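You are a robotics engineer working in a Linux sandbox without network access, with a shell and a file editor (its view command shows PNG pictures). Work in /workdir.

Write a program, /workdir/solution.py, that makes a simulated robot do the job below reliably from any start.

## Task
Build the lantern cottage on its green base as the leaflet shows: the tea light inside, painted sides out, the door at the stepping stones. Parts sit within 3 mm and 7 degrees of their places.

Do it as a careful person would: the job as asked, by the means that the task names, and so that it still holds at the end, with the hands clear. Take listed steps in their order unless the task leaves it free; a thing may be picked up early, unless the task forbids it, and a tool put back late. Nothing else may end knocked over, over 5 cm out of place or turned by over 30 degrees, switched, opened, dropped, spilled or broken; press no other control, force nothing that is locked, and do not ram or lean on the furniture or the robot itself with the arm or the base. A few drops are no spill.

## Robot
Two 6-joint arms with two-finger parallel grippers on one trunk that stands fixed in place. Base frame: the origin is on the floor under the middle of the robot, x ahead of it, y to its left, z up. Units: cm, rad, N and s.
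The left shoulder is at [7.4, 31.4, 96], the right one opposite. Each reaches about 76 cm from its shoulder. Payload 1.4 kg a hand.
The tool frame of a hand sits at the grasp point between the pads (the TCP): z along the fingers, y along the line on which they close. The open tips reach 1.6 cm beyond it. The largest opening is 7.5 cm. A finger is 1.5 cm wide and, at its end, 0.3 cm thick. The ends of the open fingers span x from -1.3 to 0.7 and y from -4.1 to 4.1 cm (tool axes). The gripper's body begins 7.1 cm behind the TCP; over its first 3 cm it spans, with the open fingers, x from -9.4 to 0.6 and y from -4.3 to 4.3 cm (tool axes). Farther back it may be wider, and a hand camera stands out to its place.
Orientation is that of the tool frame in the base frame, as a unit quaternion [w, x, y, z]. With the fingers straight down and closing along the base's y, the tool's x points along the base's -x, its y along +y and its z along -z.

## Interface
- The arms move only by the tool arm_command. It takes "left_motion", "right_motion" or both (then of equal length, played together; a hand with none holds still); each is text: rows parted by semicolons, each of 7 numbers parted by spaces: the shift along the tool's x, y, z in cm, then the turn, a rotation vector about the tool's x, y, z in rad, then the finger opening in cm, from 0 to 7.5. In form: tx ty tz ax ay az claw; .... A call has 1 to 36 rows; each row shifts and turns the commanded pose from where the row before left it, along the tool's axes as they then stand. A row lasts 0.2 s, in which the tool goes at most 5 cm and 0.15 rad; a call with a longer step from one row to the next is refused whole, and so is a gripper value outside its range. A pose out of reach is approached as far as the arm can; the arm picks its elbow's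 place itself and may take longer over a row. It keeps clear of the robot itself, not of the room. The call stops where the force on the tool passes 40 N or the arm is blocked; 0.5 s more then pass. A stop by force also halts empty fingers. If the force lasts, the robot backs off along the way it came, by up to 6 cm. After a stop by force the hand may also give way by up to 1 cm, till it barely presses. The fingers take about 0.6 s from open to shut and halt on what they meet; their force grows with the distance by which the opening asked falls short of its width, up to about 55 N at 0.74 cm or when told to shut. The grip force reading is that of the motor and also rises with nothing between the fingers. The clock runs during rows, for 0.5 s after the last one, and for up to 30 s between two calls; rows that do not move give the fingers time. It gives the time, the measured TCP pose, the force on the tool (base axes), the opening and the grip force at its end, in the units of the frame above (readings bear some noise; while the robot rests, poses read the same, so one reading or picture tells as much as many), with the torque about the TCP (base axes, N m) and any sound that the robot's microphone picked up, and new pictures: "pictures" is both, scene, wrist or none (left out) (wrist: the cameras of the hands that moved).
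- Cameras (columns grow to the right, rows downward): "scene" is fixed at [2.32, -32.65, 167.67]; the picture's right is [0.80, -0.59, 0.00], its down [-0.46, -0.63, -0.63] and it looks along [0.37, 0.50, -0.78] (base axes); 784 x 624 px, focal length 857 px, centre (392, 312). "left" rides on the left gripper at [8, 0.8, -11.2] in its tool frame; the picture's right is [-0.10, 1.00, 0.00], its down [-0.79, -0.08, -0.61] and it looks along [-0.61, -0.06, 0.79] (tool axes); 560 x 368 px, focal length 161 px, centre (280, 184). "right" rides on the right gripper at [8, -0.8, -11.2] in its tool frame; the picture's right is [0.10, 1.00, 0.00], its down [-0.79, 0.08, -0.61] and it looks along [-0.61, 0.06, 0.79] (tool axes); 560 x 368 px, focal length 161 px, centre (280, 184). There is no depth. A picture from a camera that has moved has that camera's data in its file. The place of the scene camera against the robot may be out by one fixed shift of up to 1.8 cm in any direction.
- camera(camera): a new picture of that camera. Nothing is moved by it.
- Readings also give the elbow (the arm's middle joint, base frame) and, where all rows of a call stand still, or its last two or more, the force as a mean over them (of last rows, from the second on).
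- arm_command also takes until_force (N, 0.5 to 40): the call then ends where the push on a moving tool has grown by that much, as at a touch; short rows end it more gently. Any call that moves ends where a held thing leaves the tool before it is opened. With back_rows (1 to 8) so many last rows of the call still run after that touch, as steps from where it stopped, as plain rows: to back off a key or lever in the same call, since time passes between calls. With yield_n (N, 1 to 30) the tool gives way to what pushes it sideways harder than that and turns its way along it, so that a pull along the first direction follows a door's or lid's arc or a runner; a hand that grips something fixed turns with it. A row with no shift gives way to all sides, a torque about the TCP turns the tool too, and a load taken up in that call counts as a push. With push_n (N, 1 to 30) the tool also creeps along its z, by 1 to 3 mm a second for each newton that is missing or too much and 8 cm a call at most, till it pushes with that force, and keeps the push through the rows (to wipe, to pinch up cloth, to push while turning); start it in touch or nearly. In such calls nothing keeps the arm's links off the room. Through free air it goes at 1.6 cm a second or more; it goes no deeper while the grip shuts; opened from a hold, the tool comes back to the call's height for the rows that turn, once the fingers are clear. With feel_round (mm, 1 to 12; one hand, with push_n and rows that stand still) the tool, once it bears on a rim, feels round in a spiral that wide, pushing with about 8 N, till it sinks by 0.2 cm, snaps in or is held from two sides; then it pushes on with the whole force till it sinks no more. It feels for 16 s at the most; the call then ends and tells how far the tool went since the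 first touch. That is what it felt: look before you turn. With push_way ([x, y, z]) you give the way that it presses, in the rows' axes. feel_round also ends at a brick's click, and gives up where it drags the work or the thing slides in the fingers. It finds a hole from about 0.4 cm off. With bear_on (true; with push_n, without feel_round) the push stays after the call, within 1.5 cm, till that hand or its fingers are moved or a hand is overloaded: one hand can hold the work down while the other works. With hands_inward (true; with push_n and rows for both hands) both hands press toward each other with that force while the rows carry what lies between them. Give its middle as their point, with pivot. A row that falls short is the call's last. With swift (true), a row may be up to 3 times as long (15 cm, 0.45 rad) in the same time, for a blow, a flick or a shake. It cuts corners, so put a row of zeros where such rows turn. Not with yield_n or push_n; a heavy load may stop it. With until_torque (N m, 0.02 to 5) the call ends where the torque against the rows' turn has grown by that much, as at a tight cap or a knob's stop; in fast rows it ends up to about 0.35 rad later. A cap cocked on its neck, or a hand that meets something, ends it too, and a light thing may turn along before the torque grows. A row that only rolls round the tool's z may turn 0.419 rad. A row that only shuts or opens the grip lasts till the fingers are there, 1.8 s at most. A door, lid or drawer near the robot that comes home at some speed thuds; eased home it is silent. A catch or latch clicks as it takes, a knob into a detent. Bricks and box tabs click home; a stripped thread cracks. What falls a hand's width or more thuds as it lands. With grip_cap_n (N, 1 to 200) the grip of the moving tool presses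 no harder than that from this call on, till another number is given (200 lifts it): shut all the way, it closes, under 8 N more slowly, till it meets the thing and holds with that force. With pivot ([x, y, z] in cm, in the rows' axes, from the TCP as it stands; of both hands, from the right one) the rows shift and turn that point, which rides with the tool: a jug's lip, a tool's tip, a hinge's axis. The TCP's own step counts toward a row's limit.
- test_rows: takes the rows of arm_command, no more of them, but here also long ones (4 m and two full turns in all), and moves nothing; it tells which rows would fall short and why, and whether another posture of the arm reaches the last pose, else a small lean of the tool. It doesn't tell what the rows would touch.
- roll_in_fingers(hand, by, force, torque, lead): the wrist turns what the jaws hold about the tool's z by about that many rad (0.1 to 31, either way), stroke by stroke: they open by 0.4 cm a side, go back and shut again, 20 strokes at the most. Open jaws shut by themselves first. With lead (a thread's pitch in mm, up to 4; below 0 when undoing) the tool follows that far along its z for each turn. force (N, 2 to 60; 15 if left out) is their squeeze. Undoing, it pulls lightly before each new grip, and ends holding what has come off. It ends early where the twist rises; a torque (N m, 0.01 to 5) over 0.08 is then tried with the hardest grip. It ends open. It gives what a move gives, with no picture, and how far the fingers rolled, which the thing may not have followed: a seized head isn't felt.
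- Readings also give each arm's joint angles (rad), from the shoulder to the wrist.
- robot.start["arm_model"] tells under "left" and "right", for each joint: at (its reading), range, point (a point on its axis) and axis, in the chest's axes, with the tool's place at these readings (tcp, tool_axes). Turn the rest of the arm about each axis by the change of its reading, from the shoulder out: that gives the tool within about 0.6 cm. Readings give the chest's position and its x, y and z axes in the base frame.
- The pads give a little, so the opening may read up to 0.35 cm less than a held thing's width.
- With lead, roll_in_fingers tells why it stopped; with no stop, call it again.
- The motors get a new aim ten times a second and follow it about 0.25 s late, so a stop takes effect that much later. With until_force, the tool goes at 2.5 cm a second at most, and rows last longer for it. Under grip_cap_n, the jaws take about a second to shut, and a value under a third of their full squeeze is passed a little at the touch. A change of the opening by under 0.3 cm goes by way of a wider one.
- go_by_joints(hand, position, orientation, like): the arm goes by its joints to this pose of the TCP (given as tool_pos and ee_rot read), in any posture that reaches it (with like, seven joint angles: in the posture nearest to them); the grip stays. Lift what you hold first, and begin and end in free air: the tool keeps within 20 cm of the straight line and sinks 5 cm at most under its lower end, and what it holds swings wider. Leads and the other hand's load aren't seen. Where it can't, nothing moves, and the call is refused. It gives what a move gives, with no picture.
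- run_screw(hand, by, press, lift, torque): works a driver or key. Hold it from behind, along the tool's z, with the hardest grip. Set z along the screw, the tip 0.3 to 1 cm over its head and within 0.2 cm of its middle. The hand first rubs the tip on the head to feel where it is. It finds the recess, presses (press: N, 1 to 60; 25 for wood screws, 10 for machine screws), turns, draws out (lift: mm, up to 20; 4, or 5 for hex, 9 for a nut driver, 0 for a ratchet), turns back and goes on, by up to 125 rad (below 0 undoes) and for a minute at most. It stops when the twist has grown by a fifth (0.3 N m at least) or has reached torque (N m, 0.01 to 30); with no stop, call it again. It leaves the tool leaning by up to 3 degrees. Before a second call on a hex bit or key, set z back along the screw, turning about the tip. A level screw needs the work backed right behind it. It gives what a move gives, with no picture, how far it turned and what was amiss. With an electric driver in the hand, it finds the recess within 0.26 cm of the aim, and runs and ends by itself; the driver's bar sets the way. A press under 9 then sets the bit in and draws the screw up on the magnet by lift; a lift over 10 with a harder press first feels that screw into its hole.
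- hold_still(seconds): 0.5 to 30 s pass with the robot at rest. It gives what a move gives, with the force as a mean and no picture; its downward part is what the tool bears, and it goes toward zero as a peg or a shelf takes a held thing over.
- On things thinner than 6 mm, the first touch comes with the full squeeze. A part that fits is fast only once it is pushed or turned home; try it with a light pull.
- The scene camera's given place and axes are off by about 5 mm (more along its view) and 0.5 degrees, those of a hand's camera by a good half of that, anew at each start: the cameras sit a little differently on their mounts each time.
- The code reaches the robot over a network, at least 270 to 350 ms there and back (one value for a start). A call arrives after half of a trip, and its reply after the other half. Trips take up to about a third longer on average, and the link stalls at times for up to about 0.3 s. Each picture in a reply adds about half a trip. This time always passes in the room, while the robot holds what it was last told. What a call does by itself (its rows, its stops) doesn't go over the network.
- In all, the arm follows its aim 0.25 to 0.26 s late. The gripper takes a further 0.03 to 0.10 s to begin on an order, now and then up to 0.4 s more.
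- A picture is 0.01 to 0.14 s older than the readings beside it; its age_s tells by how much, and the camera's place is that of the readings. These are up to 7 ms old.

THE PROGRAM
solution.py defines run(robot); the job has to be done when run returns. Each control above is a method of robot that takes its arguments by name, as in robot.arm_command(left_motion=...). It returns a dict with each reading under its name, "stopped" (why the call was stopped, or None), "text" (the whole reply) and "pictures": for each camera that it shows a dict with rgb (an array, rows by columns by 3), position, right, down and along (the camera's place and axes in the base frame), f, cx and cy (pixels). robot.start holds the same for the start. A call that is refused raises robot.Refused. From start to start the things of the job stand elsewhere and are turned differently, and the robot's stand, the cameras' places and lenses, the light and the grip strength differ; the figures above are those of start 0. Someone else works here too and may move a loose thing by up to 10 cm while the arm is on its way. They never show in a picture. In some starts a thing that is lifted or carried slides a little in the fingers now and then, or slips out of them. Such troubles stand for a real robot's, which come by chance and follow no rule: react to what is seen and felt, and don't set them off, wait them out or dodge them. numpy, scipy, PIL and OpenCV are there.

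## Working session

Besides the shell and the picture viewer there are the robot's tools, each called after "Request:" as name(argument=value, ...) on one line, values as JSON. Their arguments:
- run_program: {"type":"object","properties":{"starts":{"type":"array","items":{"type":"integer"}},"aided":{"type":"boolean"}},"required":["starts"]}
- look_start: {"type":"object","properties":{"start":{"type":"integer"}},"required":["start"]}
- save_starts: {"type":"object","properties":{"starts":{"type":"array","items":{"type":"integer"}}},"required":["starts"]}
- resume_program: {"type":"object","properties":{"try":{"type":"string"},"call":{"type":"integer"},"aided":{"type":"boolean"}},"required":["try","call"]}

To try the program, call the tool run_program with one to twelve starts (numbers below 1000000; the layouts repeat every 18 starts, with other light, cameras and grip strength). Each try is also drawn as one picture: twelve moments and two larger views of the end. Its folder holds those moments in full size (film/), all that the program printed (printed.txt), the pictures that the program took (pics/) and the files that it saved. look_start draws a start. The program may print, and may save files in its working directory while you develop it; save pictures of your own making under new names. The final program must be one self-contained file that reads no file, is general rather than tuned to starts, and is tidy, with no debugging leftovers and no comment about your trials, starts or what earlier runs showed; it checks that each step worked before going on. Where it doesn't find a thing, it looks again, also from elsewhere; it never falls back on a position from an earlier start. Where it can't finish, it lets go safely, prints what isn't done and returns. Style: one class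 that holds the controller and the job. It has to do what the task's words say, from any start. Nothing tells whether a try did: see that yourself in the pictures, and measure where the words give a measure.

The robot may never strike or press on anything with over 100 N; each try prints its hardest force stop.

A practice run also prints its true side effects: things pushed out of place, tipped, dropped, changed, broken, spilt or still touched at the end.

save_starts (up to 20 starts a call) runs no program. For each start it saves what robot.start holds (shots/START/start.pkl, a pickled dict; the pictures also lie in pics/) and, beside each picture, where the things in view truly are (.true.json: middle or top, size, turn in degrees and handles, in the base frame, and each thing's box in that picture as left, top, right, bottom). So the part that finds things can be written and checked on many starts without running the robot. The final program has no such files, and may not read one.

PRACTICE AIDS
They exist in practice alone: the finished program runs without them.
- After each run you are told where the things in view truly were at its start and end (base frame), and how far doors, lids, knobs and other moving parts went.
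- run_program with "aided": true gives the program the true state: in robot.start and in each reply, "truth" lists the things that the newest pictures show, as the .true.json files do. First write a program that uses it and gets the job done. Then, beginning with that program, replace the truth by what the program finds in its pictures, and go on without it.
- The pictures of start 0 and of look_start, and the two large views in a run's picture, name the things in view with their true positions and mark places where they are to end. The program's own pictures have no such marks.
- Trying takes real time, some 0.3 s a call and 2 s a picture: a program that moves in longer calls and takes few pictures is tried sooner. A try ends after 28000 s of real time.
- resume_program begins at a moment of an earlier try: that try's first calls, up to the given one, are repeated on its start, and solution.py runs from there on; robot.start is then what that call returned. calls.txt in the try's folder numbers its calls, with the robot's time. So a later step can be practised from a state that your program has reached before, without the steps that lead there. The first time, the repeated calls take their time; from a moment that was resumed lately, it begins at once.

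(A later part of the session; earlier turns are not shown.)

View /workdir/tmp/m.png

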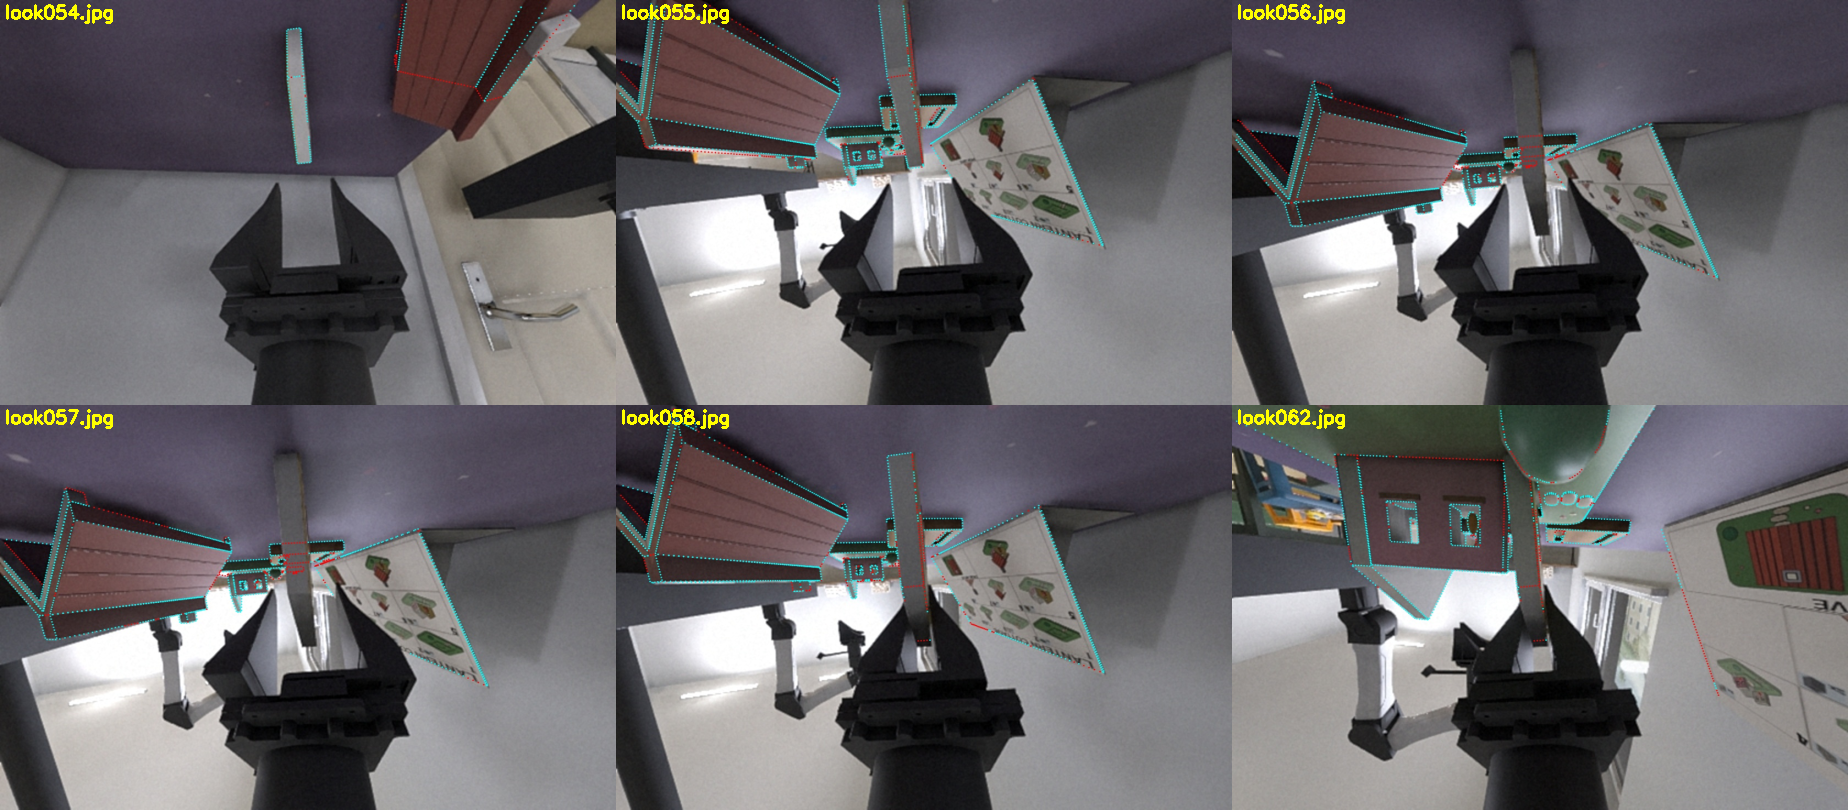

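```bash
cd /workdir && cat build.sh && cat src/a_core.py
```

```text
#!/bin/bash
cd /workdir; cat src/a_core.py src/b_vision.py src/c_job.py ${1:+src/x_dev.py src/$1.py} > solution.py
"""Builds the lantern cottage with two soft arms.

Every thing of the kit has a small solid model. The models are fitted to the edges in the
cameras' pictures, which tells both where the things are and how far each hand truly lies from
its reading. A part is led to its seat with one corner first, pressed against the sides that guide
it, righted, and looked at again before the next one is fetched.

Units are cm and rad; a pose is a 4 x 4 matrix, and most functions also take stacks of them.
"""
from itertools import permutations, product
from types import SimpleNamespace as Record

import cv2
import numpy as np
from scipy.linalg import block_diag
from scipy.sparse.csgraph import dijkstra
from scipy.spatial.transform import Rotation

DEG = np.pi / 180
TABLE = 74.0  # the height of its top
SIDE = {"left": 1, "right": -1}
OTHER = {"left": "right", "right": "left"}
OPEN = 7.5
UP = np.array([0.0, 0.0, 1.0])


# ---------------------------------------------------------------- poses

def shift(x=0.0, y=0.0, z=0.0):
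    place = np.stack(np.broadcast_arrays(x, y, z), -1)
    pose = np.tile(np.eye(4), place.shape[:-1] + (1, 1))
    pose[..., :3, 3] = place
    return pose


def turn(axis, angle):
    i, j = {"x": (1, 2), "y": (2, 0), "z": (0, 1)}[axis]
    pose = np.tile(np.eye(4), np.shape(angle) + (1, 1))
    pose[..., i, i] = pose[..., j, j] = np.cos(angle)
    pose[..., j, i] = np.sin(angle)
    pose[..., i, j] = -np.sin(angle)
    return pose


def inverse(pose):
    back = pose.copy()
    back[..., :3, :3] = np.swapaxes(pose[..., :3, :3], -1, -2)
    back[..., :3, 3:] = -back[..., :3, :3] @ pose[..., :3, 3:]
    return back


def carry(pose, points):
    """Points given in a pose's axes, in the axes that the pose is given in."""
    return points @ np.swapaxes(pose[..., :3, :3], -1, -2) + pose[..., None, :3, 3]


def step(six):
    """The pose of a shift followed by a rotation vector."""
    pose = shift(six[..., 0], six[..., 1], six[..., 2])
    pose[..., :3, :3] = Rotation.from_rotvec(six[..., 3:]).as_matrix()
    return pose


def between(first, second):
    """The step from one pose to another, in the first one's axes."""
    pose = inverse(first) @ second
    return np.concatenate([pose[..., :3, 3], Rotation.from_matrix(pose[..., :3, :3]).as_rotvec()], -1)


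def nudge(pose, six):
    """The pose shifted and turned on the spot, in the base's axes."""
    moved = step(six) @ pose
    moved[..., :3, 3] = pose[..., :3, 3] + six[..., :3]
    return moved


def offset(first, second):
    """The nudge that takes one pose to another."""
    spin = Rotation.from_matrix(second[..., :3, :3] @ np.swapaxes(first[..., :3, :3], -1, -2))
    return np.concatenate([second[..., :3, 3] - first[..., :3, 3], spin.as_rotvec()], -1)


def about(point, pose):
    """The pose's turn made about a point in place of the origin."""
    return shift(*point) @ pose @ inverse(shift(*point))


def spread(*six):
    """A covariance from three deviations in cm and three in degrees."""
    return np.diag(np.square(np.r_[six[:3], np.multiply(six[3:], DEG)]))


def size(vectors):
    return np.linalg.norm(vectors, axis=-1)


# ---------------------------------------------------------------- the arm

DOWN = np.diag([-1.0, 1.0, -1.0, 1.0])
UPPER_ARM, FOREARM, ELBOW_KINK = 26.4, np.hypot(24.5, 6.0), np.arctan2(6.0, 24.5)
JOINT_LOW = np.array([-1.6, -1.2, 0.24, -1.536, -1.536, -2.059])
JOINT_HIGH = np.array([1.6, 1.9, 2.7, 1.536, 1.536, 2.059])
JOINT_FRICTION = np.array([0.17, 0.35, 0.3, 0.3, 0.25, 0.22]) * DEG  # how far a joint trails its command


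def pointing(x, y, z, yaw=0.0, tilt=0.0):
    """A tool pose with the fingers down, tilted away from the hand's camera."""
    return shift(x, y, z) @ turn("z", yaw) @ turn("y", -tilt) @ DOWN


def links(hand, joints):
    """The frames of the elbow, the wrist's two bends and the tool."""
    q = np.moveaxis(joints, -1, 0)
    elbow = shift(6, 30 * SIDE[hand], 96) @ turn("z", q[0]) @ shift(2) @ turn("y", q[1]) @ shift(z=UPPER_ARM)
    pitch = elbow @ turn("y", q[2] - np.pi / 2) @ shift(24.5, 0, 6) @ turn("y", q[3] - np.pi / 2)
    swing = pitch @ shift(z=-7.4) @ turn("x", q[4])
    return elbow, pitch, swing, swing @ turn("z", q[5]) @ shift(-4.4, 0, -16.63) @ DOWN


def solve(hand, pose):
    """The joints for a tool pose, and about how many cm it lies inside the arm's limits."""
    x, y, z, place = (pose[..., :3, i] for i in range(4))
    wrist = place - 4.4 * x - 16.63 * z - (6, 30 * SIDE[hand], 96)
    heading = np.arctan2(wrist[..., 1], wrist[..., 0])
    c, s = np.cos(heading), np.sin(heading)
    swing = np.arcsin(np.clip(c * z[..., 1] - s * z[..., 0], -1, 1))
    pitch = np.arctan2(-z[..., 2], c * z[..., 0] + s * z[..., 1])
    out = size(wrist[..., :2]) - 2 - 7.4 * np.cos(pitch)
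    up = wrist[..., 2] + 7.4 * np.sin(pitch)
    span = np.hypot(out, up)
    bend = np.arccos(np.clip((span**2 - UPPER_ARM**2 - FOREARM**2) / (2 * UPPER_ARM * FOREARM), -1, 1))
    lift = np.arctan2(out, up) - np.arctan2(FOREARM * np.sin(bend), UPPER_ARM + FOREARM * np.cos(bend))
    ahead = np.stack([c * np.sin(pitch), s * np.sin(pitch), np.cos(pitch)], -1)
    roll = np.arctan2(-(ahead * y).sum(-1), -(ahead * x).sum(-1))
    elbow = bend + ELBOW_KINK
    joints = np.stack([heading, lift, elbow, pitch - lift - elbow + np.pi / 2, swing, roll], -1)
    free = np.minimum(joints - JOINT_LOW, JOINT_HIGH - joints).min(-1)
    return joints, np.minimum(UPPER_ARM + FOREARM - span, 25 * free)


def read_pose(reply, hand):
    w, *xyz = reply[hand + "_ee_rot"]
    pose = shift(*reply[hand + "_tool_pos"])
    pose[:3, :3] = Rotation.from_quat([*xyz, w]).as_matrix()
    return pose


def camera_pose(picture):
    u, _, v = np.linalg.svd(np.c_[picture["right"], picture["down"], picture["along"]])
    pose = shift(*picture["position"])
    pose[:3, :3] = u @ v
    return pose


# ---------------------------------------------------------------- solid models

COLOURS = {
    "table": (100, 88, 128), "green": (92, 138, 94), "groove": (45, 75, 48), "bush": (42, 100, 70),
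    "white": (185, 183, 182), "roof": (140, 68, 62), "ridge": (110, 55, 52), "pink": (160, 95, 118),
    "yellow": (150, 118, 45), "blue": (75, 105, 140), "wood": (125, 90, 55), "slot": (45, 32, 22),
    "grey": (120, 120, 140), "hole": (35, 33, 42), "flame": (190, 125, 45), "door": (115, 38, 30),
    "sill": (75, 42, 28), "dark": (38, 38, 40), "paper": (160, 155, 150), "any": (110, 110, 110),
}
PAINT = {name: i for i, name in enumerate(COLOURS)}
HULL_WAYS = np.array([way for way in product((-1.0, 0.0, 1.0), repeat=3) if 0 < np.abs(way).sum() < 3])
HULL_WAYS /= size(HULL_WAYS)[:, None]


def loft(rings, paint, caps=None, cuts=(), drawn=True):
    """A convex solid through rings of points, less the solids in cuts."""
    rings = np.array(rings, float)
    count, n = rings.shape[:2]
    points = rings.reshape(-1, 3)
    middle = points.mean(0)
    faces = [[i * n + j, i * n + (j + 1) % n, (i + 1) * n + (j + 1) % n, (i + 1) * n + j]
             for i in range(count - 1) for j in range(n)]
    paints = [paint] * len(faces) + list(caps or (paint, paint))
    faces += [list(range(n)), list(range((count - 1) * n, count * n))]
    normals, meeting = [], {}
    for index, face in enumerate(faces):
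        corners = points[face]
        normal = np.cross(corners, np.roll(corners, -1, 0)).sum(0)
        normals.append(normal / size(normal) * np.sign(normal @ (corners.mean(0) - middle)))
        for ends in zip(face, face[1:] + face[:1]):
            meeting.setdefault(tuple(sorted(ends)), []).append(index)
    normals = np.array(normals)
    return Record(points=points, normals=normals, cuts=list(cuts), drawn=drawn,
                  levels=np.array([(points[face] @ normal).max() for face, normal in zip(faces, normals)]),
                  paints=np.array([PAINT[name] for name in paints]),
                  edges=points[np.array(list(meeting))], flanks=normals[np.array(list(meeting.values()))],
                  middle=middle, radius=size(points - middle).max())


def upright(outline, low, high, paint, **more):
    """A prism on an outline in x and y."""
    return loft([[(x, y, z) for x, y in outline] for z in (low, high)], paint, **more)


def facing(outline, front, back, paint, **more):
    """A prism on an outline in x and z."""
    return loft([[(x, y, z) for x, z in outline] for y in (front, back)], paint, **more)


def box(width, height, x=0.0, y=0.0):
    return [(x + i * width / 2, y + j * height / 2) for i, j in ((-1, -1), (1, -1), (1, 1), (-1, 1))]


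def ring(radius, x=0.0, y=0.0, n=24):
    return [(x + radius * np.cos(a), y + radius * np.sin(a)) for a in np.arange(n) * 2 * np.pi / n]


def rounded(width, height, radius, x=0.0, y=0.0, n=5):
    return [(cx + radius * np.cos(a), cy + radius * np.sin(a))
            for k, (cx, cy) in enumerate(box(width - 2 * radius, height - 2 * radius, x, y))
            for a in (k + 2 + np.linspace(0, 1, n)) * np.pi / 2]


def egg(radius, half_height, x, y, z, paint, n):
    return loft([[(u, v, z - half_height * np.cos(a)) for u, v in ring(radius * np.sin(a), x, y, n)]
                 for a in np.linspace(0.25, np.pi - 0.25, 7)], paint)


def model(*solids):
    """A thing's shape: its solids, their edges, and the hulls and points by which gaps are measured."""
    drawn = [part for solid in solids if solid.drawn for part in [solid] + solid.cuts]
    flanks = np.concatenate([part.flanks for part in drawn])
    points = np.concatenate([solid.points for solid in solids])
    middle = (points.min(0) + points.max(0)) / 2
    rims = np.concatenate([solid.edges for solid in solids if solid.radius > 1.7] + [solids[0].edges])
    outline = (rims[:, :1] + np.linspace(0, 1, 9)[:, None] * (rims[:, 1:] - rims[:, :1])).reshape(-1, 3)
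    outline = np.concatenate([points, outline])
    return Record(solids=solids, edges=np.concatenate([part.edges for part in drawn]), flanks=flanks,
                  smooth=(flanks[:, 0] * flanks[:, 1]).sum(1) > 0.8, points=points,
                  middle=middle, radius=size(points - middle).max(),
                  hulls=np.array([(solid.points @ HULL_WAYS.T).max(0) for solid in solids]),
                  outline=outline[np.unique(np.round(outline / 1.1), axis=0, return_index=True)[1]])


# The base's origin is under the middle of the house, with the stepping stones toward its -y.
LAWN, FLOOR = 1.95, 1.17  # the heights of its top and of the bottom of its grooves
GABLE_OUTLINE = [(-4.4, 0), (4.4, 0), (4.4, 6.17), (0, 10.57), (-4.4, 6.17)]


def panel(outline, paint, windows, marks):
    """A wall or gable; its origin is the middle of its foot, with the painted side toward its -y."""
    cuts = [facing(window, -0.59, 0.59, "white") for window in windows]
    return model(facing(outline, -0.59, 0.59, "white", caps=(paint, "white"), cuts=cuts),
                 *[facing(mark, -0.61, -0.57, colour, drawn=colour == "door") for mark, colour in marks])


MODELS = {
    "base": model(
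        upright(rounded(17.6, 15.6, 1.97, 1.99, -1.19), 0, LAWN, "green",
                cuts=[upright(box(8.91, 10.12), FLOOR, LAWN, "groove")]),
        upright(box(6.28, 7.46), FLOOR - 0.01, LAWN, "groove", caps=("groove", "green"),
                cuts=[upright(ring(1.99), FLOOR, LAWN, "groove")]),
        egg(1.47, 1.47, 8.2, -5.99, 2.85, "bush", 16),
        *[upright(rounded(2.12, 0.98, 0.45, x, y, 3), LAWN, LAWN + 0.06, "white")
          for x, y in ((0.02, -5.88), (0.32, -7.09), (-0.18, -8.3))]),
    "wall": panel(box(7.5, 6.08, 0, 3.04), "pink", [box(1.58, 2.02, x, 3.75) for x in (-1.7, 1.7)],
                  [(box(2.2, 0.3, x, 2.49), "sill") for x in (-1.7, 1.7)]),
    "window gable": panel(GABLE_OUTLINE, "blue", [box(2.4, 2.4, 0, 3.96)], [(box(3, 0.3, 0, 2.51), "sill")]),
    "door gable": panel(GABLE_OUTLINE, "yellow", [ring(0.78, 0, 6.95, 12)],
                        [(box(2.1, 0.3, 0, 5.9), "sill"),
                         ([(-1.19, 0.9), (1.19, 0.9)] + ring(1.19, 0, 3.54, 12)[:7], "door")]),
    "stand": model(upright(rounded(11, 11, 0.49, n=4), 0, 1.52, "wood",
                           cuts=[upright(box(9.2, 1.45, 0, y), 0.7, 1.52, "slot") for y in (-3.5, 3.5)])),
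    "roof": model(
        *[facing([(s * 5.4, 0.63), (s * 5.4, 1.52), (s * 0.67, 6.22), (0, 6.22), (0, 6)], -5.8, 5.8, "roof")
          for s in (-1, 1)],
        upright(box(1.34, 11.6), 6.22, 7.79, "ridge"),
        upright(box(1.17, 1.17, 0, 3.59), 7.79, 8.89, "white"),
        *[facing([(s * 5.37, 0), (s * 5.37, 0.62), (0, 6), (0, 5.34)], end * 5.17, end * 5.8, "white")
          for s in (-1, 1) for end in (-1, 1)]),
    "chimney": model(upright(box(2.33, 2.33), 0, 2.78, "grey", cuts=[upright(box(1.32, 1.32), 0, 2.78, "hole")])),
    "tea light": model(upright(ring(1.9), 0, 1.97, "white"), egg(0.4, 0.85, 0, 0, 2.64, "flame", 10)),
    "leaflet": model(loft([[(x, y, z) for y, z in ((-9.69, 0.43), (-9.44, 0.33), (5.6, 26.36), (5.35, 26.46))]
                           for x in (-21, 21)], "paper")),
}

# A finger's cross-sections: height along the tool, back edge, inner face, outer face.
FINGER = np.array([(1.45, -0.55, 0.0, 0.3), (-0.55, -2.3, 0.04, 0.58),
                   (-2.5, -4.05, 0.16, 1.29), (-5.0, -7.0, 0.33, 2.35)])


def hand_model(opening):
    """The gripper in its tool frame; only the fingers are matched in pictures."""
    solids = [upright(box(10.1, 8.6, -4.35), -9.4, -5.9, "dark", drawn=False),
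              upright(ring(3, -4.4, 0, 8), -20, -9.4, "dark", drawn=False)]
    for s in (-1, 1):
        rings = [[(x, s * (opening / 2 + y), z) for x, y in ((0.6, inner), (0.6, outer), (back, outer), (back, inner))]
                 for z, back, inner, outer in FINGER]
        solids += [loft(rings[k:k + 2], "dark") for k in range(3)]
        solids.append(upright(box(10.1, 2.1, -4.35, s * (opening / 2 + 1.45)), -6.8, -4.9, "dark", drawn=False))
    return model(*solids)


def hand_balls(opening):
    """Balls (x, y, z, radius) that fill the gripper and its camera."""
    balls = [(x, y, -7.6, 1.9) for x in (-7.8, -5.6, -3.3, -1.1) for y in (-2.7, -0.9, 0.9, 2.7)]
    balls += [(-4.4, 0, z, 3.5) for z in (-11, -14, -17)] + [(9, 0, -12, 2.6), (5, 0, -13, 1.6), (1.5, 0, -13, 1.6)]
    for z in (1.3, 0.6, -0.3, -1.3, -2.4, -3.6, -5.0):
        back, inner, outer = (np.interp(-z, -FINGER[:, 0], FINGER[:, k]) for k in (1, 2, 3))
        radius = (outer - inner) / 2
        for x in np.linspace(back + radius, 0.6 - radius, 2 + int(-back / 1.4)):
            balls += [(x, s * (opening / 2 + inner + radius), z, radius) for s in (-1, 1)]
    balls += [(x, s * (opening / 2 + 1.45), -5.9, 1.2) for x in np.linspace(-8.3, -0.4, 5) for s in (-1, 1)]
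    return np.array(balls)


def arm_balls(hand, joints):
    """The middles and radii of balls on the wrist, its motor and the forearm."""
    elbow, pitch, _, _ = links(hand, joints)
    wrist = carry(pitch, np.array([(0, 0, 0), (0, 0, -7.4), (5.8, 0, -6.8)]))
    forearm = wrist[..., :1, :] + np.linspace(0.25, 1, 4)[:, None] * (elbow - pitch)[..., None, :3, 3]
    return np.concatenate([wrist, forearm], -2), np.r_[4.2, 4.2, 3.9, [4.5] * 4]


def distance(shape, pose, points, reach):
    """How far points are from a model at least; only those within reach are told exactly."""
    local = (points - pose[:3, 3]) @ pose[:3, :3]
    gap = size(local - shape.middle) - shape.radius
    near = gap < reach
    if shape is MODELS["leaflet"]:
        sheet = shape.solids[0]
        gap[near] = (local[near] @ sheet.normals.T - sheet.levels).max(-1)
    else:
        gap[near] = ((local[near] @ HULL_WAYS.T)[:, None] - shape.hulls).max(-1).min(-1)
    return gap
```

```bash
cd /workdir && cat src/b_vision.py
```

```text
# ---------------------------------------------------------------- frames and views

def frame(name, pose, parent=None, shape=None, **more):
    """Something with an uncertain pose, which may ride on a parent and may have a solid model."""
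    return Record(name=name, pose=pose, prior=pose, cov=None, parent=parent, shape=shape, lost=False, **more)


def expect(item, pose, cov):
    """Sets where a frame is thought to be, and how surely, in its parent's axes."""
    axes = np.kron(np.eye(2), pose[:3, :3])
    item.pose = item.prior = pose
    item.cov = axes.T @ cov @ axes


def lineage(item):
    """A frame and all that it rides on."""
    return [item] + (lineage(item.parent) if item.parent else [])


def where(item):
    """A frame's pose in the robot's base frame."""
    return where(item.parent) @ item.pose if item.parent else item.pose


def rides_on(item, carrier):
    return any(link is carrier for link in lineage(item))


def missing(item):
    return any(link.lost for link in lineage(item))


def view_of(picture, camera, **more):
    return Record(camera=camera, image=picture["rgb"].astype(np.float32), likeness=None, focal=picture["f"],
                  centre=np.array([picture["cx"], picture["cy"]]) - 0.5,
                  limits=np.array(picture["rgb"].shape[1::-1]), **more)


def altered(record, **changes):
    """A copy of a record with some changes."""
    return Record(**{**vars(record), **changes})


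def project(view, points):
    return points[..., :2] / np.maximum(points[..., 2:], 1e-3) * view.focal + view.centre


def shows(view, item):
    """Whether the middle of a thing lies within the picture."""
    pixel = project(view, carry(inverse(where(view.camera)) @ where(item), item.shape.middle[None]))
    return ((0 < pixel) & (pixel < view.limits)).all()


def rays(view, pixels):
    ways = np.c_[(pixels - view.centre) / view.focal, np.ones(len(pixels))]
    return ways / size(ways)[:, None]


def sample(image, pixels):
    """The image's colours at places between its pixels."""
    grid = pixels.astype(np.float32).reshape(len(pixels), -1, 2)
    found = cv2.remap(image, grid[..., 0], grid[..., 1], cv2.INTER_LINEAR, borderMode=cv2.BORDER_REPLICATE)
    return found.reshape(pixels.shape[:-1] + image.shape[2:])


def toward(origin, ways, middle, radius):
    """Which rays pass through a ball."""
    gap = middle - origin
    outside = gap @ gap - radius**2
    return np.nonzero(ways @ gap > np.sqrt(outside))[0] if outside > 0 else np.arange(len(ways))


def passage(solid, origin, ways, grow=0.0):
    """Where rays enter and leave a convex solid, and by which faces."""
    slope = ways @ solid.normals.T
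    slope[np.abs(slope) < 1e-9] = 1e-9
    depth = (solid.levels + grow - solid.normals @ origin) / slope
    enter, leave = np.where(slope < 0, depth, -1e9), np.where(slope > 0, depth, 1e9)
    return enter.max(1), leave.min(1), enter.argmax(1), leave.argmin(1)


def on_table(view, pixels):
    """Where the rays through these pixels meet the table's plane."""
    camera = where(view.camera)
    ways = rays(view, pixels) @ camera[:3, :3].T
    return camera[:2, 3] + ways[:, :2] * (TABLE - camera[2, 3]) / np.minimum(ways[:, 2:], -0.01)


def inside(corners, points):
    """How far points lie inside the rectangle between these corners."""
    return np.minimum(points - corners.min(0), corners.max(0) - points).min(-1)


def cast(view, pixels):
    """What the models show at these pixels: depth, normal, paint and the body's number."""
    camera = where(view.camera)
    ways = rays(view, pixels)
    fall = -ways @ camera[2, :3]
    depth = np.where(fall > 0.05, (camera[2, 3] - TABLE) / np.maximum(fall, 0.05), 1e4)
    normal = np.tile([0.0, 0.0, 1.0], (len(ways), 1))
    paint = np.where(inside(view.table, on_table(view, pixels)) > 0, PAINT["table"], PAINT["any"])
    owner = np.full(len(ways), -1)
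    for number, body in enumerate(view.bodies):
        pose = where(body)
        local = inverse(pose) @ camera
        origin, local_ways = local[:3, 3], ways @ local[:3, :3].T
        near = toward(origin, local_ways, body.shape.middle, body.shape.radius)
        for solid in body.shape.solids if len(near) else ():
            hit = near[toward(origin, local_ways[near], solid.middle, solid.radius)]
            if not len(hit):
                continue
            enter, leave, face, _ = passage(solid, origin, local_ways[hit])
            normals, paints = solid.normals[face], solid.paints[face]
            for cut in solid.cuts:
                start, end, _, inner = passage(cut, origin, local_ways[hit], 1e-3)
                hollow = (start <= enter) & (enter < end)
                enter = np.where(hollow, end, enter)
                normals[hollow], paints[hollow] = -cut.normals[inner[hollow]], cut.paints[inner[hollow]]
            first = (0 < enter) & (enter < leave) & (enter < depth[hit])
            hit = hit[first]
            depth[hit], paint[hit], owner[hit] = enter[first], paints[first], number
            normal[hit] = normals[first] @ pose[:3, :3].T
    return depth, normal, paint, owner


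def keep(marks, which):
    return Record(**{name: values[which] for name, values in vars(marks).items()})


def edge_marks(view, names, gap):
    """Points on the visible edges of the named bodies, with the paints on their two sides."""
    to_camera = inverse(where(view.camera))
    rows = []
    for number, body in enumerate(view.bodies):
        if body.name not in names:
            continue
        shape, pose = body.shape, to_camera @ where(body)
        front = np.einsum("ekj,ej->ek", shape.flanks, inverse(pose)[:3, 3] - shape.edges[:, 0]) > 0
        ends = carry(pose, shape.edges)
        run = np.diff(project(view, ends), axis=1)[:, 0]
        length = size(run)
        shown = (~shape.smooth | (front[:, 0] != front[:, 1])) & (ends[..., 2].min(1) > 1) & (length > 0.7)
        count = np.where(shown, np.clip(np.round(length / gap), 1, 60), 0).astype(int)
        edge = np.repeat(np.arange(len(count)), count)
        part = (np.arange(len(edge)) - np.repeat(np.cumsum(count) - count, count) + 0.5) / count[edge]
        point = shape.edges[edge, 0] + part[:, None] * (shape.edges[edge, 1] - shape.edges[edge, 0])
        seen = carry(pose, point)
        rows.append({"body": np.full(len(edge), number), "edge": edge + 1000 * number, "point": point,
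                     "pixel": project(view, seen), "depth": size(seen),
                     "across": run[edge, ::-1] * (-1, 1) / length[edge, None],
                     "weight": np.minimum(length[edge] / count[edge] / gap, 1)})
    if not rows:
        return None
    marks = Record(**{name: np.concatenate([row[name] for row in rows]) for name in rows[0]})
    marks = keep(marks, ((marks.pixel > 3) & (marks.pixel < view.limits - 4)).all(1))
    marks = keep(marks, cast(view, marks.pixel)[0] > marks.depth - 0.04)
    beside = marks.pixel[:, None] + np.array([-2, -0.5, 0.5, 2])[:, None] * marks.across[:, None]
    depth, normal, paint, owner = (found.reshape((-1, 4) + found.shape[1:])
                                   for found in cast(view, beside.reshape(-1, 2)))
    change = (paint[:, 1:] != paint[:, :-1]) | ((normal[:, 1:] * normal[:, :-1]).sum(-1) < 0.8)
    own = (owner == marks.body[:, None]) & (np.abs(depth / marks.depth[:, None] - 1) < 0.005 + 6 / view.focal)
    robot = np.array([body.name.startswith(tuple(SIDE)) for body in view.bodies] + [False])
    marks.paint = paint
    marks.weight *= np.where(change[:, 0] | change[:, 2], 0.25, 1)
    marks.sure = np.where((paint == PAINT["any"]).any(1), 0.25, 1)
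    marks = keep(marks, change[:, 1] & own[:, 1:3].any(1) & (robot[marks.body] | ~robot[owner].any(1)))
    return marks if len(marks.body) else None


def tone(colour):
    """Log colour as red and blue against green, and brightness."""
    level = np.log(np.maximum(colour, 0) + 8.0)
    return np.stack([level[..., 0] - level[..., 1], level[..., 2] - level[..., 1], level.mean(-1)], -1)


TONES = tone(np.array(list(COLOURS.values()), float))


def mismatch(found, paint):
    """How unlike a paint a tone is; gloss may wash its colour out."""
    hue, wanted = found[..., :2], TONES[paint][..., :2]
    strength = np.clip((hue * wanted).sum(-1) / ((wanted**2).sum(-1) + 1e-4), 0.55, 1.35)
    miss = ((hue - strength[..., None] * wanted)**2).sum(-1) / 0.11**2
    miss = miss + ((found[..., 2] - TONES[paint][..., 2]) / 0.6)**2
    return np.where(paint == PAINT["any"], 3.0, miss)


def match_edges(view, marks, reach):
    """Gives each mark its three likeliest edges in the picture, within reach pixels."""
    places = np.arange(-reach - 2, reach + 2.01, 0.5)
    line = marks.pixel[:, None] + places[:, None] * marks.across[:, None]
    along = marks.across[:, None, ::-1] * (1, -1)
    colour = sum(sample(view.image, line + side * along) for side in (-0.9, 0, 0.9)) / 3
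    slope = size(2 * (colour[:, 5:-3] - colour[:, 3:-5]) + colour[:, 6:-2] - colour[:, 2:-6]) / 4
    before, after = tone((colour[:, :-8] + colour[:, 1:-7]) / 2), tone((colour[:, 8:] + colour[:, 7:-1]) / 2)
    paint = marks.paint[:, :, None]
    quality = slope**2 / (slope**2 + 25)
    for found, near, far in ((before, 1, 0), (after, 2, 3)):
        quality *= 0.1 + np.exp(-np.minimum(mismatch(found, paint[:, near]), mismatch(found, paint[:, far])) / 4)
    jump, wanted = after - before, TONES[paint[:, 2]] - TONES[paint[:, 1]]
    contrast = (jump**2 * (0.6, 0.6, 3)).sum(-1)
    expected = (wanted**2 * (1, 1, 0.15)).sum(-1) + 0.02
    agreement = np.clip(2.5 * (jump * wanted * (1, 1, 0.15)).sum(-1) / expected, 0.02, 1)
    quality *= contrast / (contrast + 0.06) * (agreement + (1 - agreement) * 0.02 / expected)
    quality[:, [0, -1]] = 0
    quality[:, 1:-1] *= (slope[:, 1:-1] > slope[:, :-2]) & (slope[:, 1:-1] >= slope[:, 2:])
    best = np.clip(np.argsort(-quality, 1)[:, :3], 1, slope.shape[1] - 2)
    left, top, right = (np.take_along_axis(slope, best + k, 1) for k in (-1, 0, 1))
    vertex = (left - right) / np.minimum(4 * (left - 2 * top + right), -1e-6)
    marks.found = places[4 + best] + np.clip(vertex, -0.25, 0.25)
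    marks.quality = np.take_along_axis(quality, best, 1)
    return marks


def edge_errors(view, marks, columns, blur):
    """The marks' distances from their edges, their weights, and how the frames would change them."""
    camera = where(view.camera)
    poses = np.array([where(body) for body in view.bodies])[marks.body]
    points = carry(poses, marks.point[:, None])[:, 0]
    seen = carry(inverse(camera), points)
    gaps = ((project(view, seen) - marks.pixel) * marks.across).sum(1)[:, None] - marks.found
    belief = marks.quality * np.exp(-0.5 * (gaps / blur)**2)
    total = belief.sum(1)
    marks.hit = marks.weight * total / (total + 0.04)
    pull = np.c_[marks.across, -(marks.across * seen[:, :2]).sum(1) / seen[:, 2]] * view.focal / seen[:, 2:]
    pull = pull @ camera[:3, :3].T
    slopes = np.zeros((len(points), 6 * len(columns)))
    movers = [(item, marks.body == number, 1)
              for number in np.unique(marks.body) for item in lineage(view.bodies[number])]
    for item, rows, sign in movers + [(item, slice(None), -1) for item in lineage(view.camera)]:
        if id(item) in columns:
            pose = where(item)
            local = pull[rows] @ pose[:3, :3]
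            slopes[rows, columns[id(item)]] += sign * np.c_[local, np.cross(carry(inverse(pose), points[rows]), local)]
    return (belief * gaps).sum(1) / (total + 1e-12), marks.hit, slopes


def evidence(view, marks, rows, weights):
    """The weighted products of the marks' rows, allowing for each edge to be a little off as a whole."""
    firsts = np.flatnonzero(np.diff(marks.edge, prepend=-1))
    weighted = rows * weights[:, None]
    shared = np.add.reduceat(weighted, firsts)
    doubt = 0.3**2 + (0.02 * view.focal / marks.depth[firsts])**2
    return weighted.T @ rows - shared.T / (np.add.reduceat(weights, firsts) + 1 / doubt) @ shared


# Stages of a fit: how far to search for edges, and the blurs with which they are weighed, in pixels.
FINE = ((4, (2, 1.2, 0.8)), (2.5, (0.7, 0.6)))
NEAR = ((10, (5, 3.5, 2.5)),) + FINE
WIDE = ((25, (15, 10, 7, 5)), (18, (7, 5))) + NEAR


def fit(views, free, bodies, stages):
    """Moves the free frames so that the bodies' edges lie on those in the pictures.

    Returns for each body's name the length of edge in view, the share of it that was found, and
    the votes of its edges, in which short and long ones count nearly alike.
    """
    names = [body.name for body in bodies]
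    columns = {id(item): slice(6 * i, 6 * i + 6) for i, item in enumerate(free)}
    priors = np.array([item.prior for item in free])
    stiffness = block_diag(*[np.linalg.inv(item.cov) for item in free])
    for reach, blurs in stages:
        marked = [(view, edge_marks(view, names, 2.5 if reach < 5 else 4)) for view in views]
        marked = [(view, match_edges(view, marks, reach)) for view, marks in marked if marks]
        for blur in np.repeat(blurs, 2):
            normal = stiffness.copy()
            pull = stiffness @ between(priors, np.array([item.pose for item in free])).ravel()
            for view, marks in marked:
                errors, weights, slopes = edge_errors(view, marks, columns, blur)
                terms = evidence(view, marks, np.c_[slopes, errors], weights / max(blur, 0.9)**2)
                normal += terms[:-1, :-1]
                pull += terms[:-1, -1]
            for item, change in zip(free, step(-np.linalg.solve(normal, pull).reshape(-1, 6))):
                item.pose = item.pose @ change
    sums = {name: np.zeros(3) for name in names}
    for view, marks in marked:
        firsts = np.flatnonzero(np.diff(marks.edge, prepend=-1))
        length, hit = (np.add.reduceat(values * marks.sure, firsts) for values in (marks.weight, marks.hit))
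        for number, *values in zip(marks.body[firsts], length, hit, (hit - 0.4 * length) / (length + 3)):
            sums[view.bodies[number].name] += values
    return {name: Record(length=length, share=hit / (length + 1e-9), votes=votes)
            for name, (length, hit, votes) in sums.items()}


# ---------------------------------------------------------------- searching by colour

def lattice(xs, ys):
    return np.stack(np.meshgrid(xs, ys), -1).reshape(-1, 2)


def likeness(view):
    """How well each pixel suits each paint; one on the table must also be like those around it."""
    if view.likeness is None:
        tones = tone(cv2.GaussianBlur(view.image, (0, 0), 0.6))
        view.likeness = np.dstack([np.exp(-mismatch(tones, paint) / 4) for paint in PAINT.values()]).astype(np.float32)
        table = view.likeness[..., PAINT["table"]]
        around = cv2.GaussianBlur(np.dstack([tones, np.ones_like(table)]) * (table[..., None]**3 + 1e-6), (0, 0), 12)
        table *= np.exp(-(((tones - around[..., :3] / around[..., 3:]) / (0.09, 0.13, 0.4))**2).sum(-1))
    return view.likeness


def colour_gain(view, part, former):
    """By how many pixels the picture's colours suit a held part better than with its grip at a former pose."""
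    grip, to_camera = part.parent, inverse(where(view.camera))
    poses = np.array([former, grip.pose])
    corners = project(view, carry(to_camera @ where(grip.parent) @ poses @ part.pose, part.shape.points))
    low, high = np.clip([corners.min((0, 1)), corners.max((0, 1))], 0, view.limits - 1).astype(int)
    pixels, paints = lattice(*(range(a, b + 1, 2) for a, b in zip(low, high))), []
    for pose in poses:
        grip.pose = pose
        paints.append(cast(view, pixels)[2])
    before, after = likeness(view)[pixels[:, 1], pixels[:, 0], paints]
    return 4 * (after - before)[(np.array(paints) != PAINT["any"]).all(0)].sum()


def table_top(view, spot):
    """Points of the table's plane as far as the picture has the colour that the table has around a spot."""
    points = on_table(view, lattice(*map(range, view.limits))).reshape(*view.image.shape[:2], 2)
    tones, near = tone(cv2.GaussianBlur(view.image, (0, 0), 1.5)), size(points - spot) < 22
    own = np.median(tones[near & (likeness(view)[..., PAINT["table"]] > 0.4)], 0)
    alike = (np.abs(tones - own) < (0.06, 0.08, 0.6)).all(-1) & (size(points - where(view.camera)[:2, 3]) < 75)
    count, patches = cv2.connectedComponents(cv2.erode(alike.astype(np.uint8), np.ones((5, 5))))
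    return points[(patches > 0) & (np.bincount(patches[near], minlength=count)[patches] > 300)]


def scorer(view, members):
    """A function that tells how much better the picture is explained with painted points at given places.

    It also takes points around those, which the other bodies should explain.
    """
    rest = altered(view, bodies=[body for body in view.bodies if not any(body is member for member in members)])
    width, height = view.limits
    grid = lattice(np.arange(0.5, width, 2), np.arange(0.5, height, 2))
    depth, _, paint, _ = cast(rest, grid)
    depth[inside(view.table, on_table(view, grid)) < 0] = -np.inf
    depth, paint = (found.reshape(height // 2, -1).repeat(2, 0).repeat(2, 1) for found in (depth, paint))
    likes = likeness(view)
    plain = np.maximum(np.take_along_axis(likes, paint[..., None], -1), likes[..., [PAINT["table"]]])
    gains = np.concatenate([likes - plain, plain - 1], -1)
    to_camera = inverse(where(view.camera))

    def gain(points, paints):
        seen = carry(to_camera, points)
        pixels = project(view, seen) + 0.5
        within = np.clip(pixels, 0, view.limits - 1)
        u, v = np.moveaxis(within.astype(int), -1, 0)
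        return gains[v, u, paints] * ((pixels == within).all(-1) & (size(seen) < depth[v, u] + 1))

    def score(moves, points, paints, around):
        unexplained = -gain(moves[:, None] + around, -1).sum(-1) / max(len(around), 1)
        return gain(moves[:, None] + points, paints).sum(-1) * (1 - unexplained)
    return score


def silhouette(view, members, middle, radius):
    """Points on the members as the camera sees them, their paints, and points just around them."""
    pose = shift(*where(view.camera)[:3, 3])
    reach = size(middle - pose[:3, 3])
    pose[:3, :3] = Rotation.align_vectors(middle - pose[:3, 3], (0, 0, 1))[0].as_matrix()
    lens = altered(view, camera=frame("lens", pose), bodies=members, focal=14 * reach / radius, centre=15.5)
    pixels = lattice(range(32), range(32))
    depth, _, paint, owner = cast(lens, pixels)
    own = owner >= 0
    near = cv2.dilate(own.astype(np.uint8).reshape(32, 32), np.ones((5, 5))).ravel() > 0
    points = carry(pose, rays(lens, pixels) * np.where(own, depth, np.minimum(depth, reach))[:, None])
    return points[own], paint[own], points[(near | ~own.any()) & ~own]


def search(views, item, attitudes, places):
    """The likeliest poses of a thing with its riders, among rows of attitudes and places on the table."""
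    members = [body for body in views[0].bodies if rides_on(body, item)]
    scores = [scorer(view, members) for view in views]
    item.pose = np.eye(4)
    cloud = np.concatenate([carry(where(member), member.shape.outline) for member in members])
    middle = (cloud.min(0) + cloud.max(0)) / 2
    radius = size(cloud - middle).max()
    attitudes = attitudes.copy()
    attitudes[..., :2, 3] -= carry(attitudes, middle[None])[..., 0, :2]
    spots, promise = np.pad(places, ((0, 0), (0, 1))), np.zeros(len(places))
    around = np.array([(x, y, TABLE) for x, y in ring(1.2 * radius + 1)])
    for member, score in product(members, scores):
        shape = member.shape
        core = carry(attitudes.reshape(-1, 4, 4) @ where(member), 0.75 * shape.outline + 0.25 * shape.middle)
        core = np.random.default_rng(0).choice(core.reshape(-1, 3), 32)
        promise += np.maximum(score(spots, core, shape.solids[0].paints[-2], around),
                              0.6 * score(spots, core, PAINT["white"], around))
    moves = np.pad(lattice(range(-4, 5), range(-4, 5)), ((0, 0), (0, 1))) * max(radius / 11, 0.3)
    large, found = radius > 4, []
    for _ in range(3 if large else 12):
        spot = spots[promise.argmax()]
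        promise[size(spots - spot) < 0.5 * radius + 1.5] = -np.inf
        for row in attitudes:
            totals = []
            for attitude in row:
                item.pose = shift(*spot) @ attitude
                centre = carry(item.pose, middle[None])[0]
                totals.append(sum(score(moves, *silhouette(view, members, centre, radius))
                                  for view, score in zip(views, scores)))
            best = np.max(totals, 1)
            neighbours = np.maximum(np.roll(best, 1), np.roll(best, -1))
            peaks = [i for i in np.argsort(-best) if not large or best[i] >= neighbours[i]]
            found += [(best[i], shift(*(spot + moves[totals[i].argmax()])) @ row[i]) for i in peaks[:3]]
    return [pose for _, pose in sorted(found, key=lambda entry: -entry[0])[:5 if large else 9]]
```

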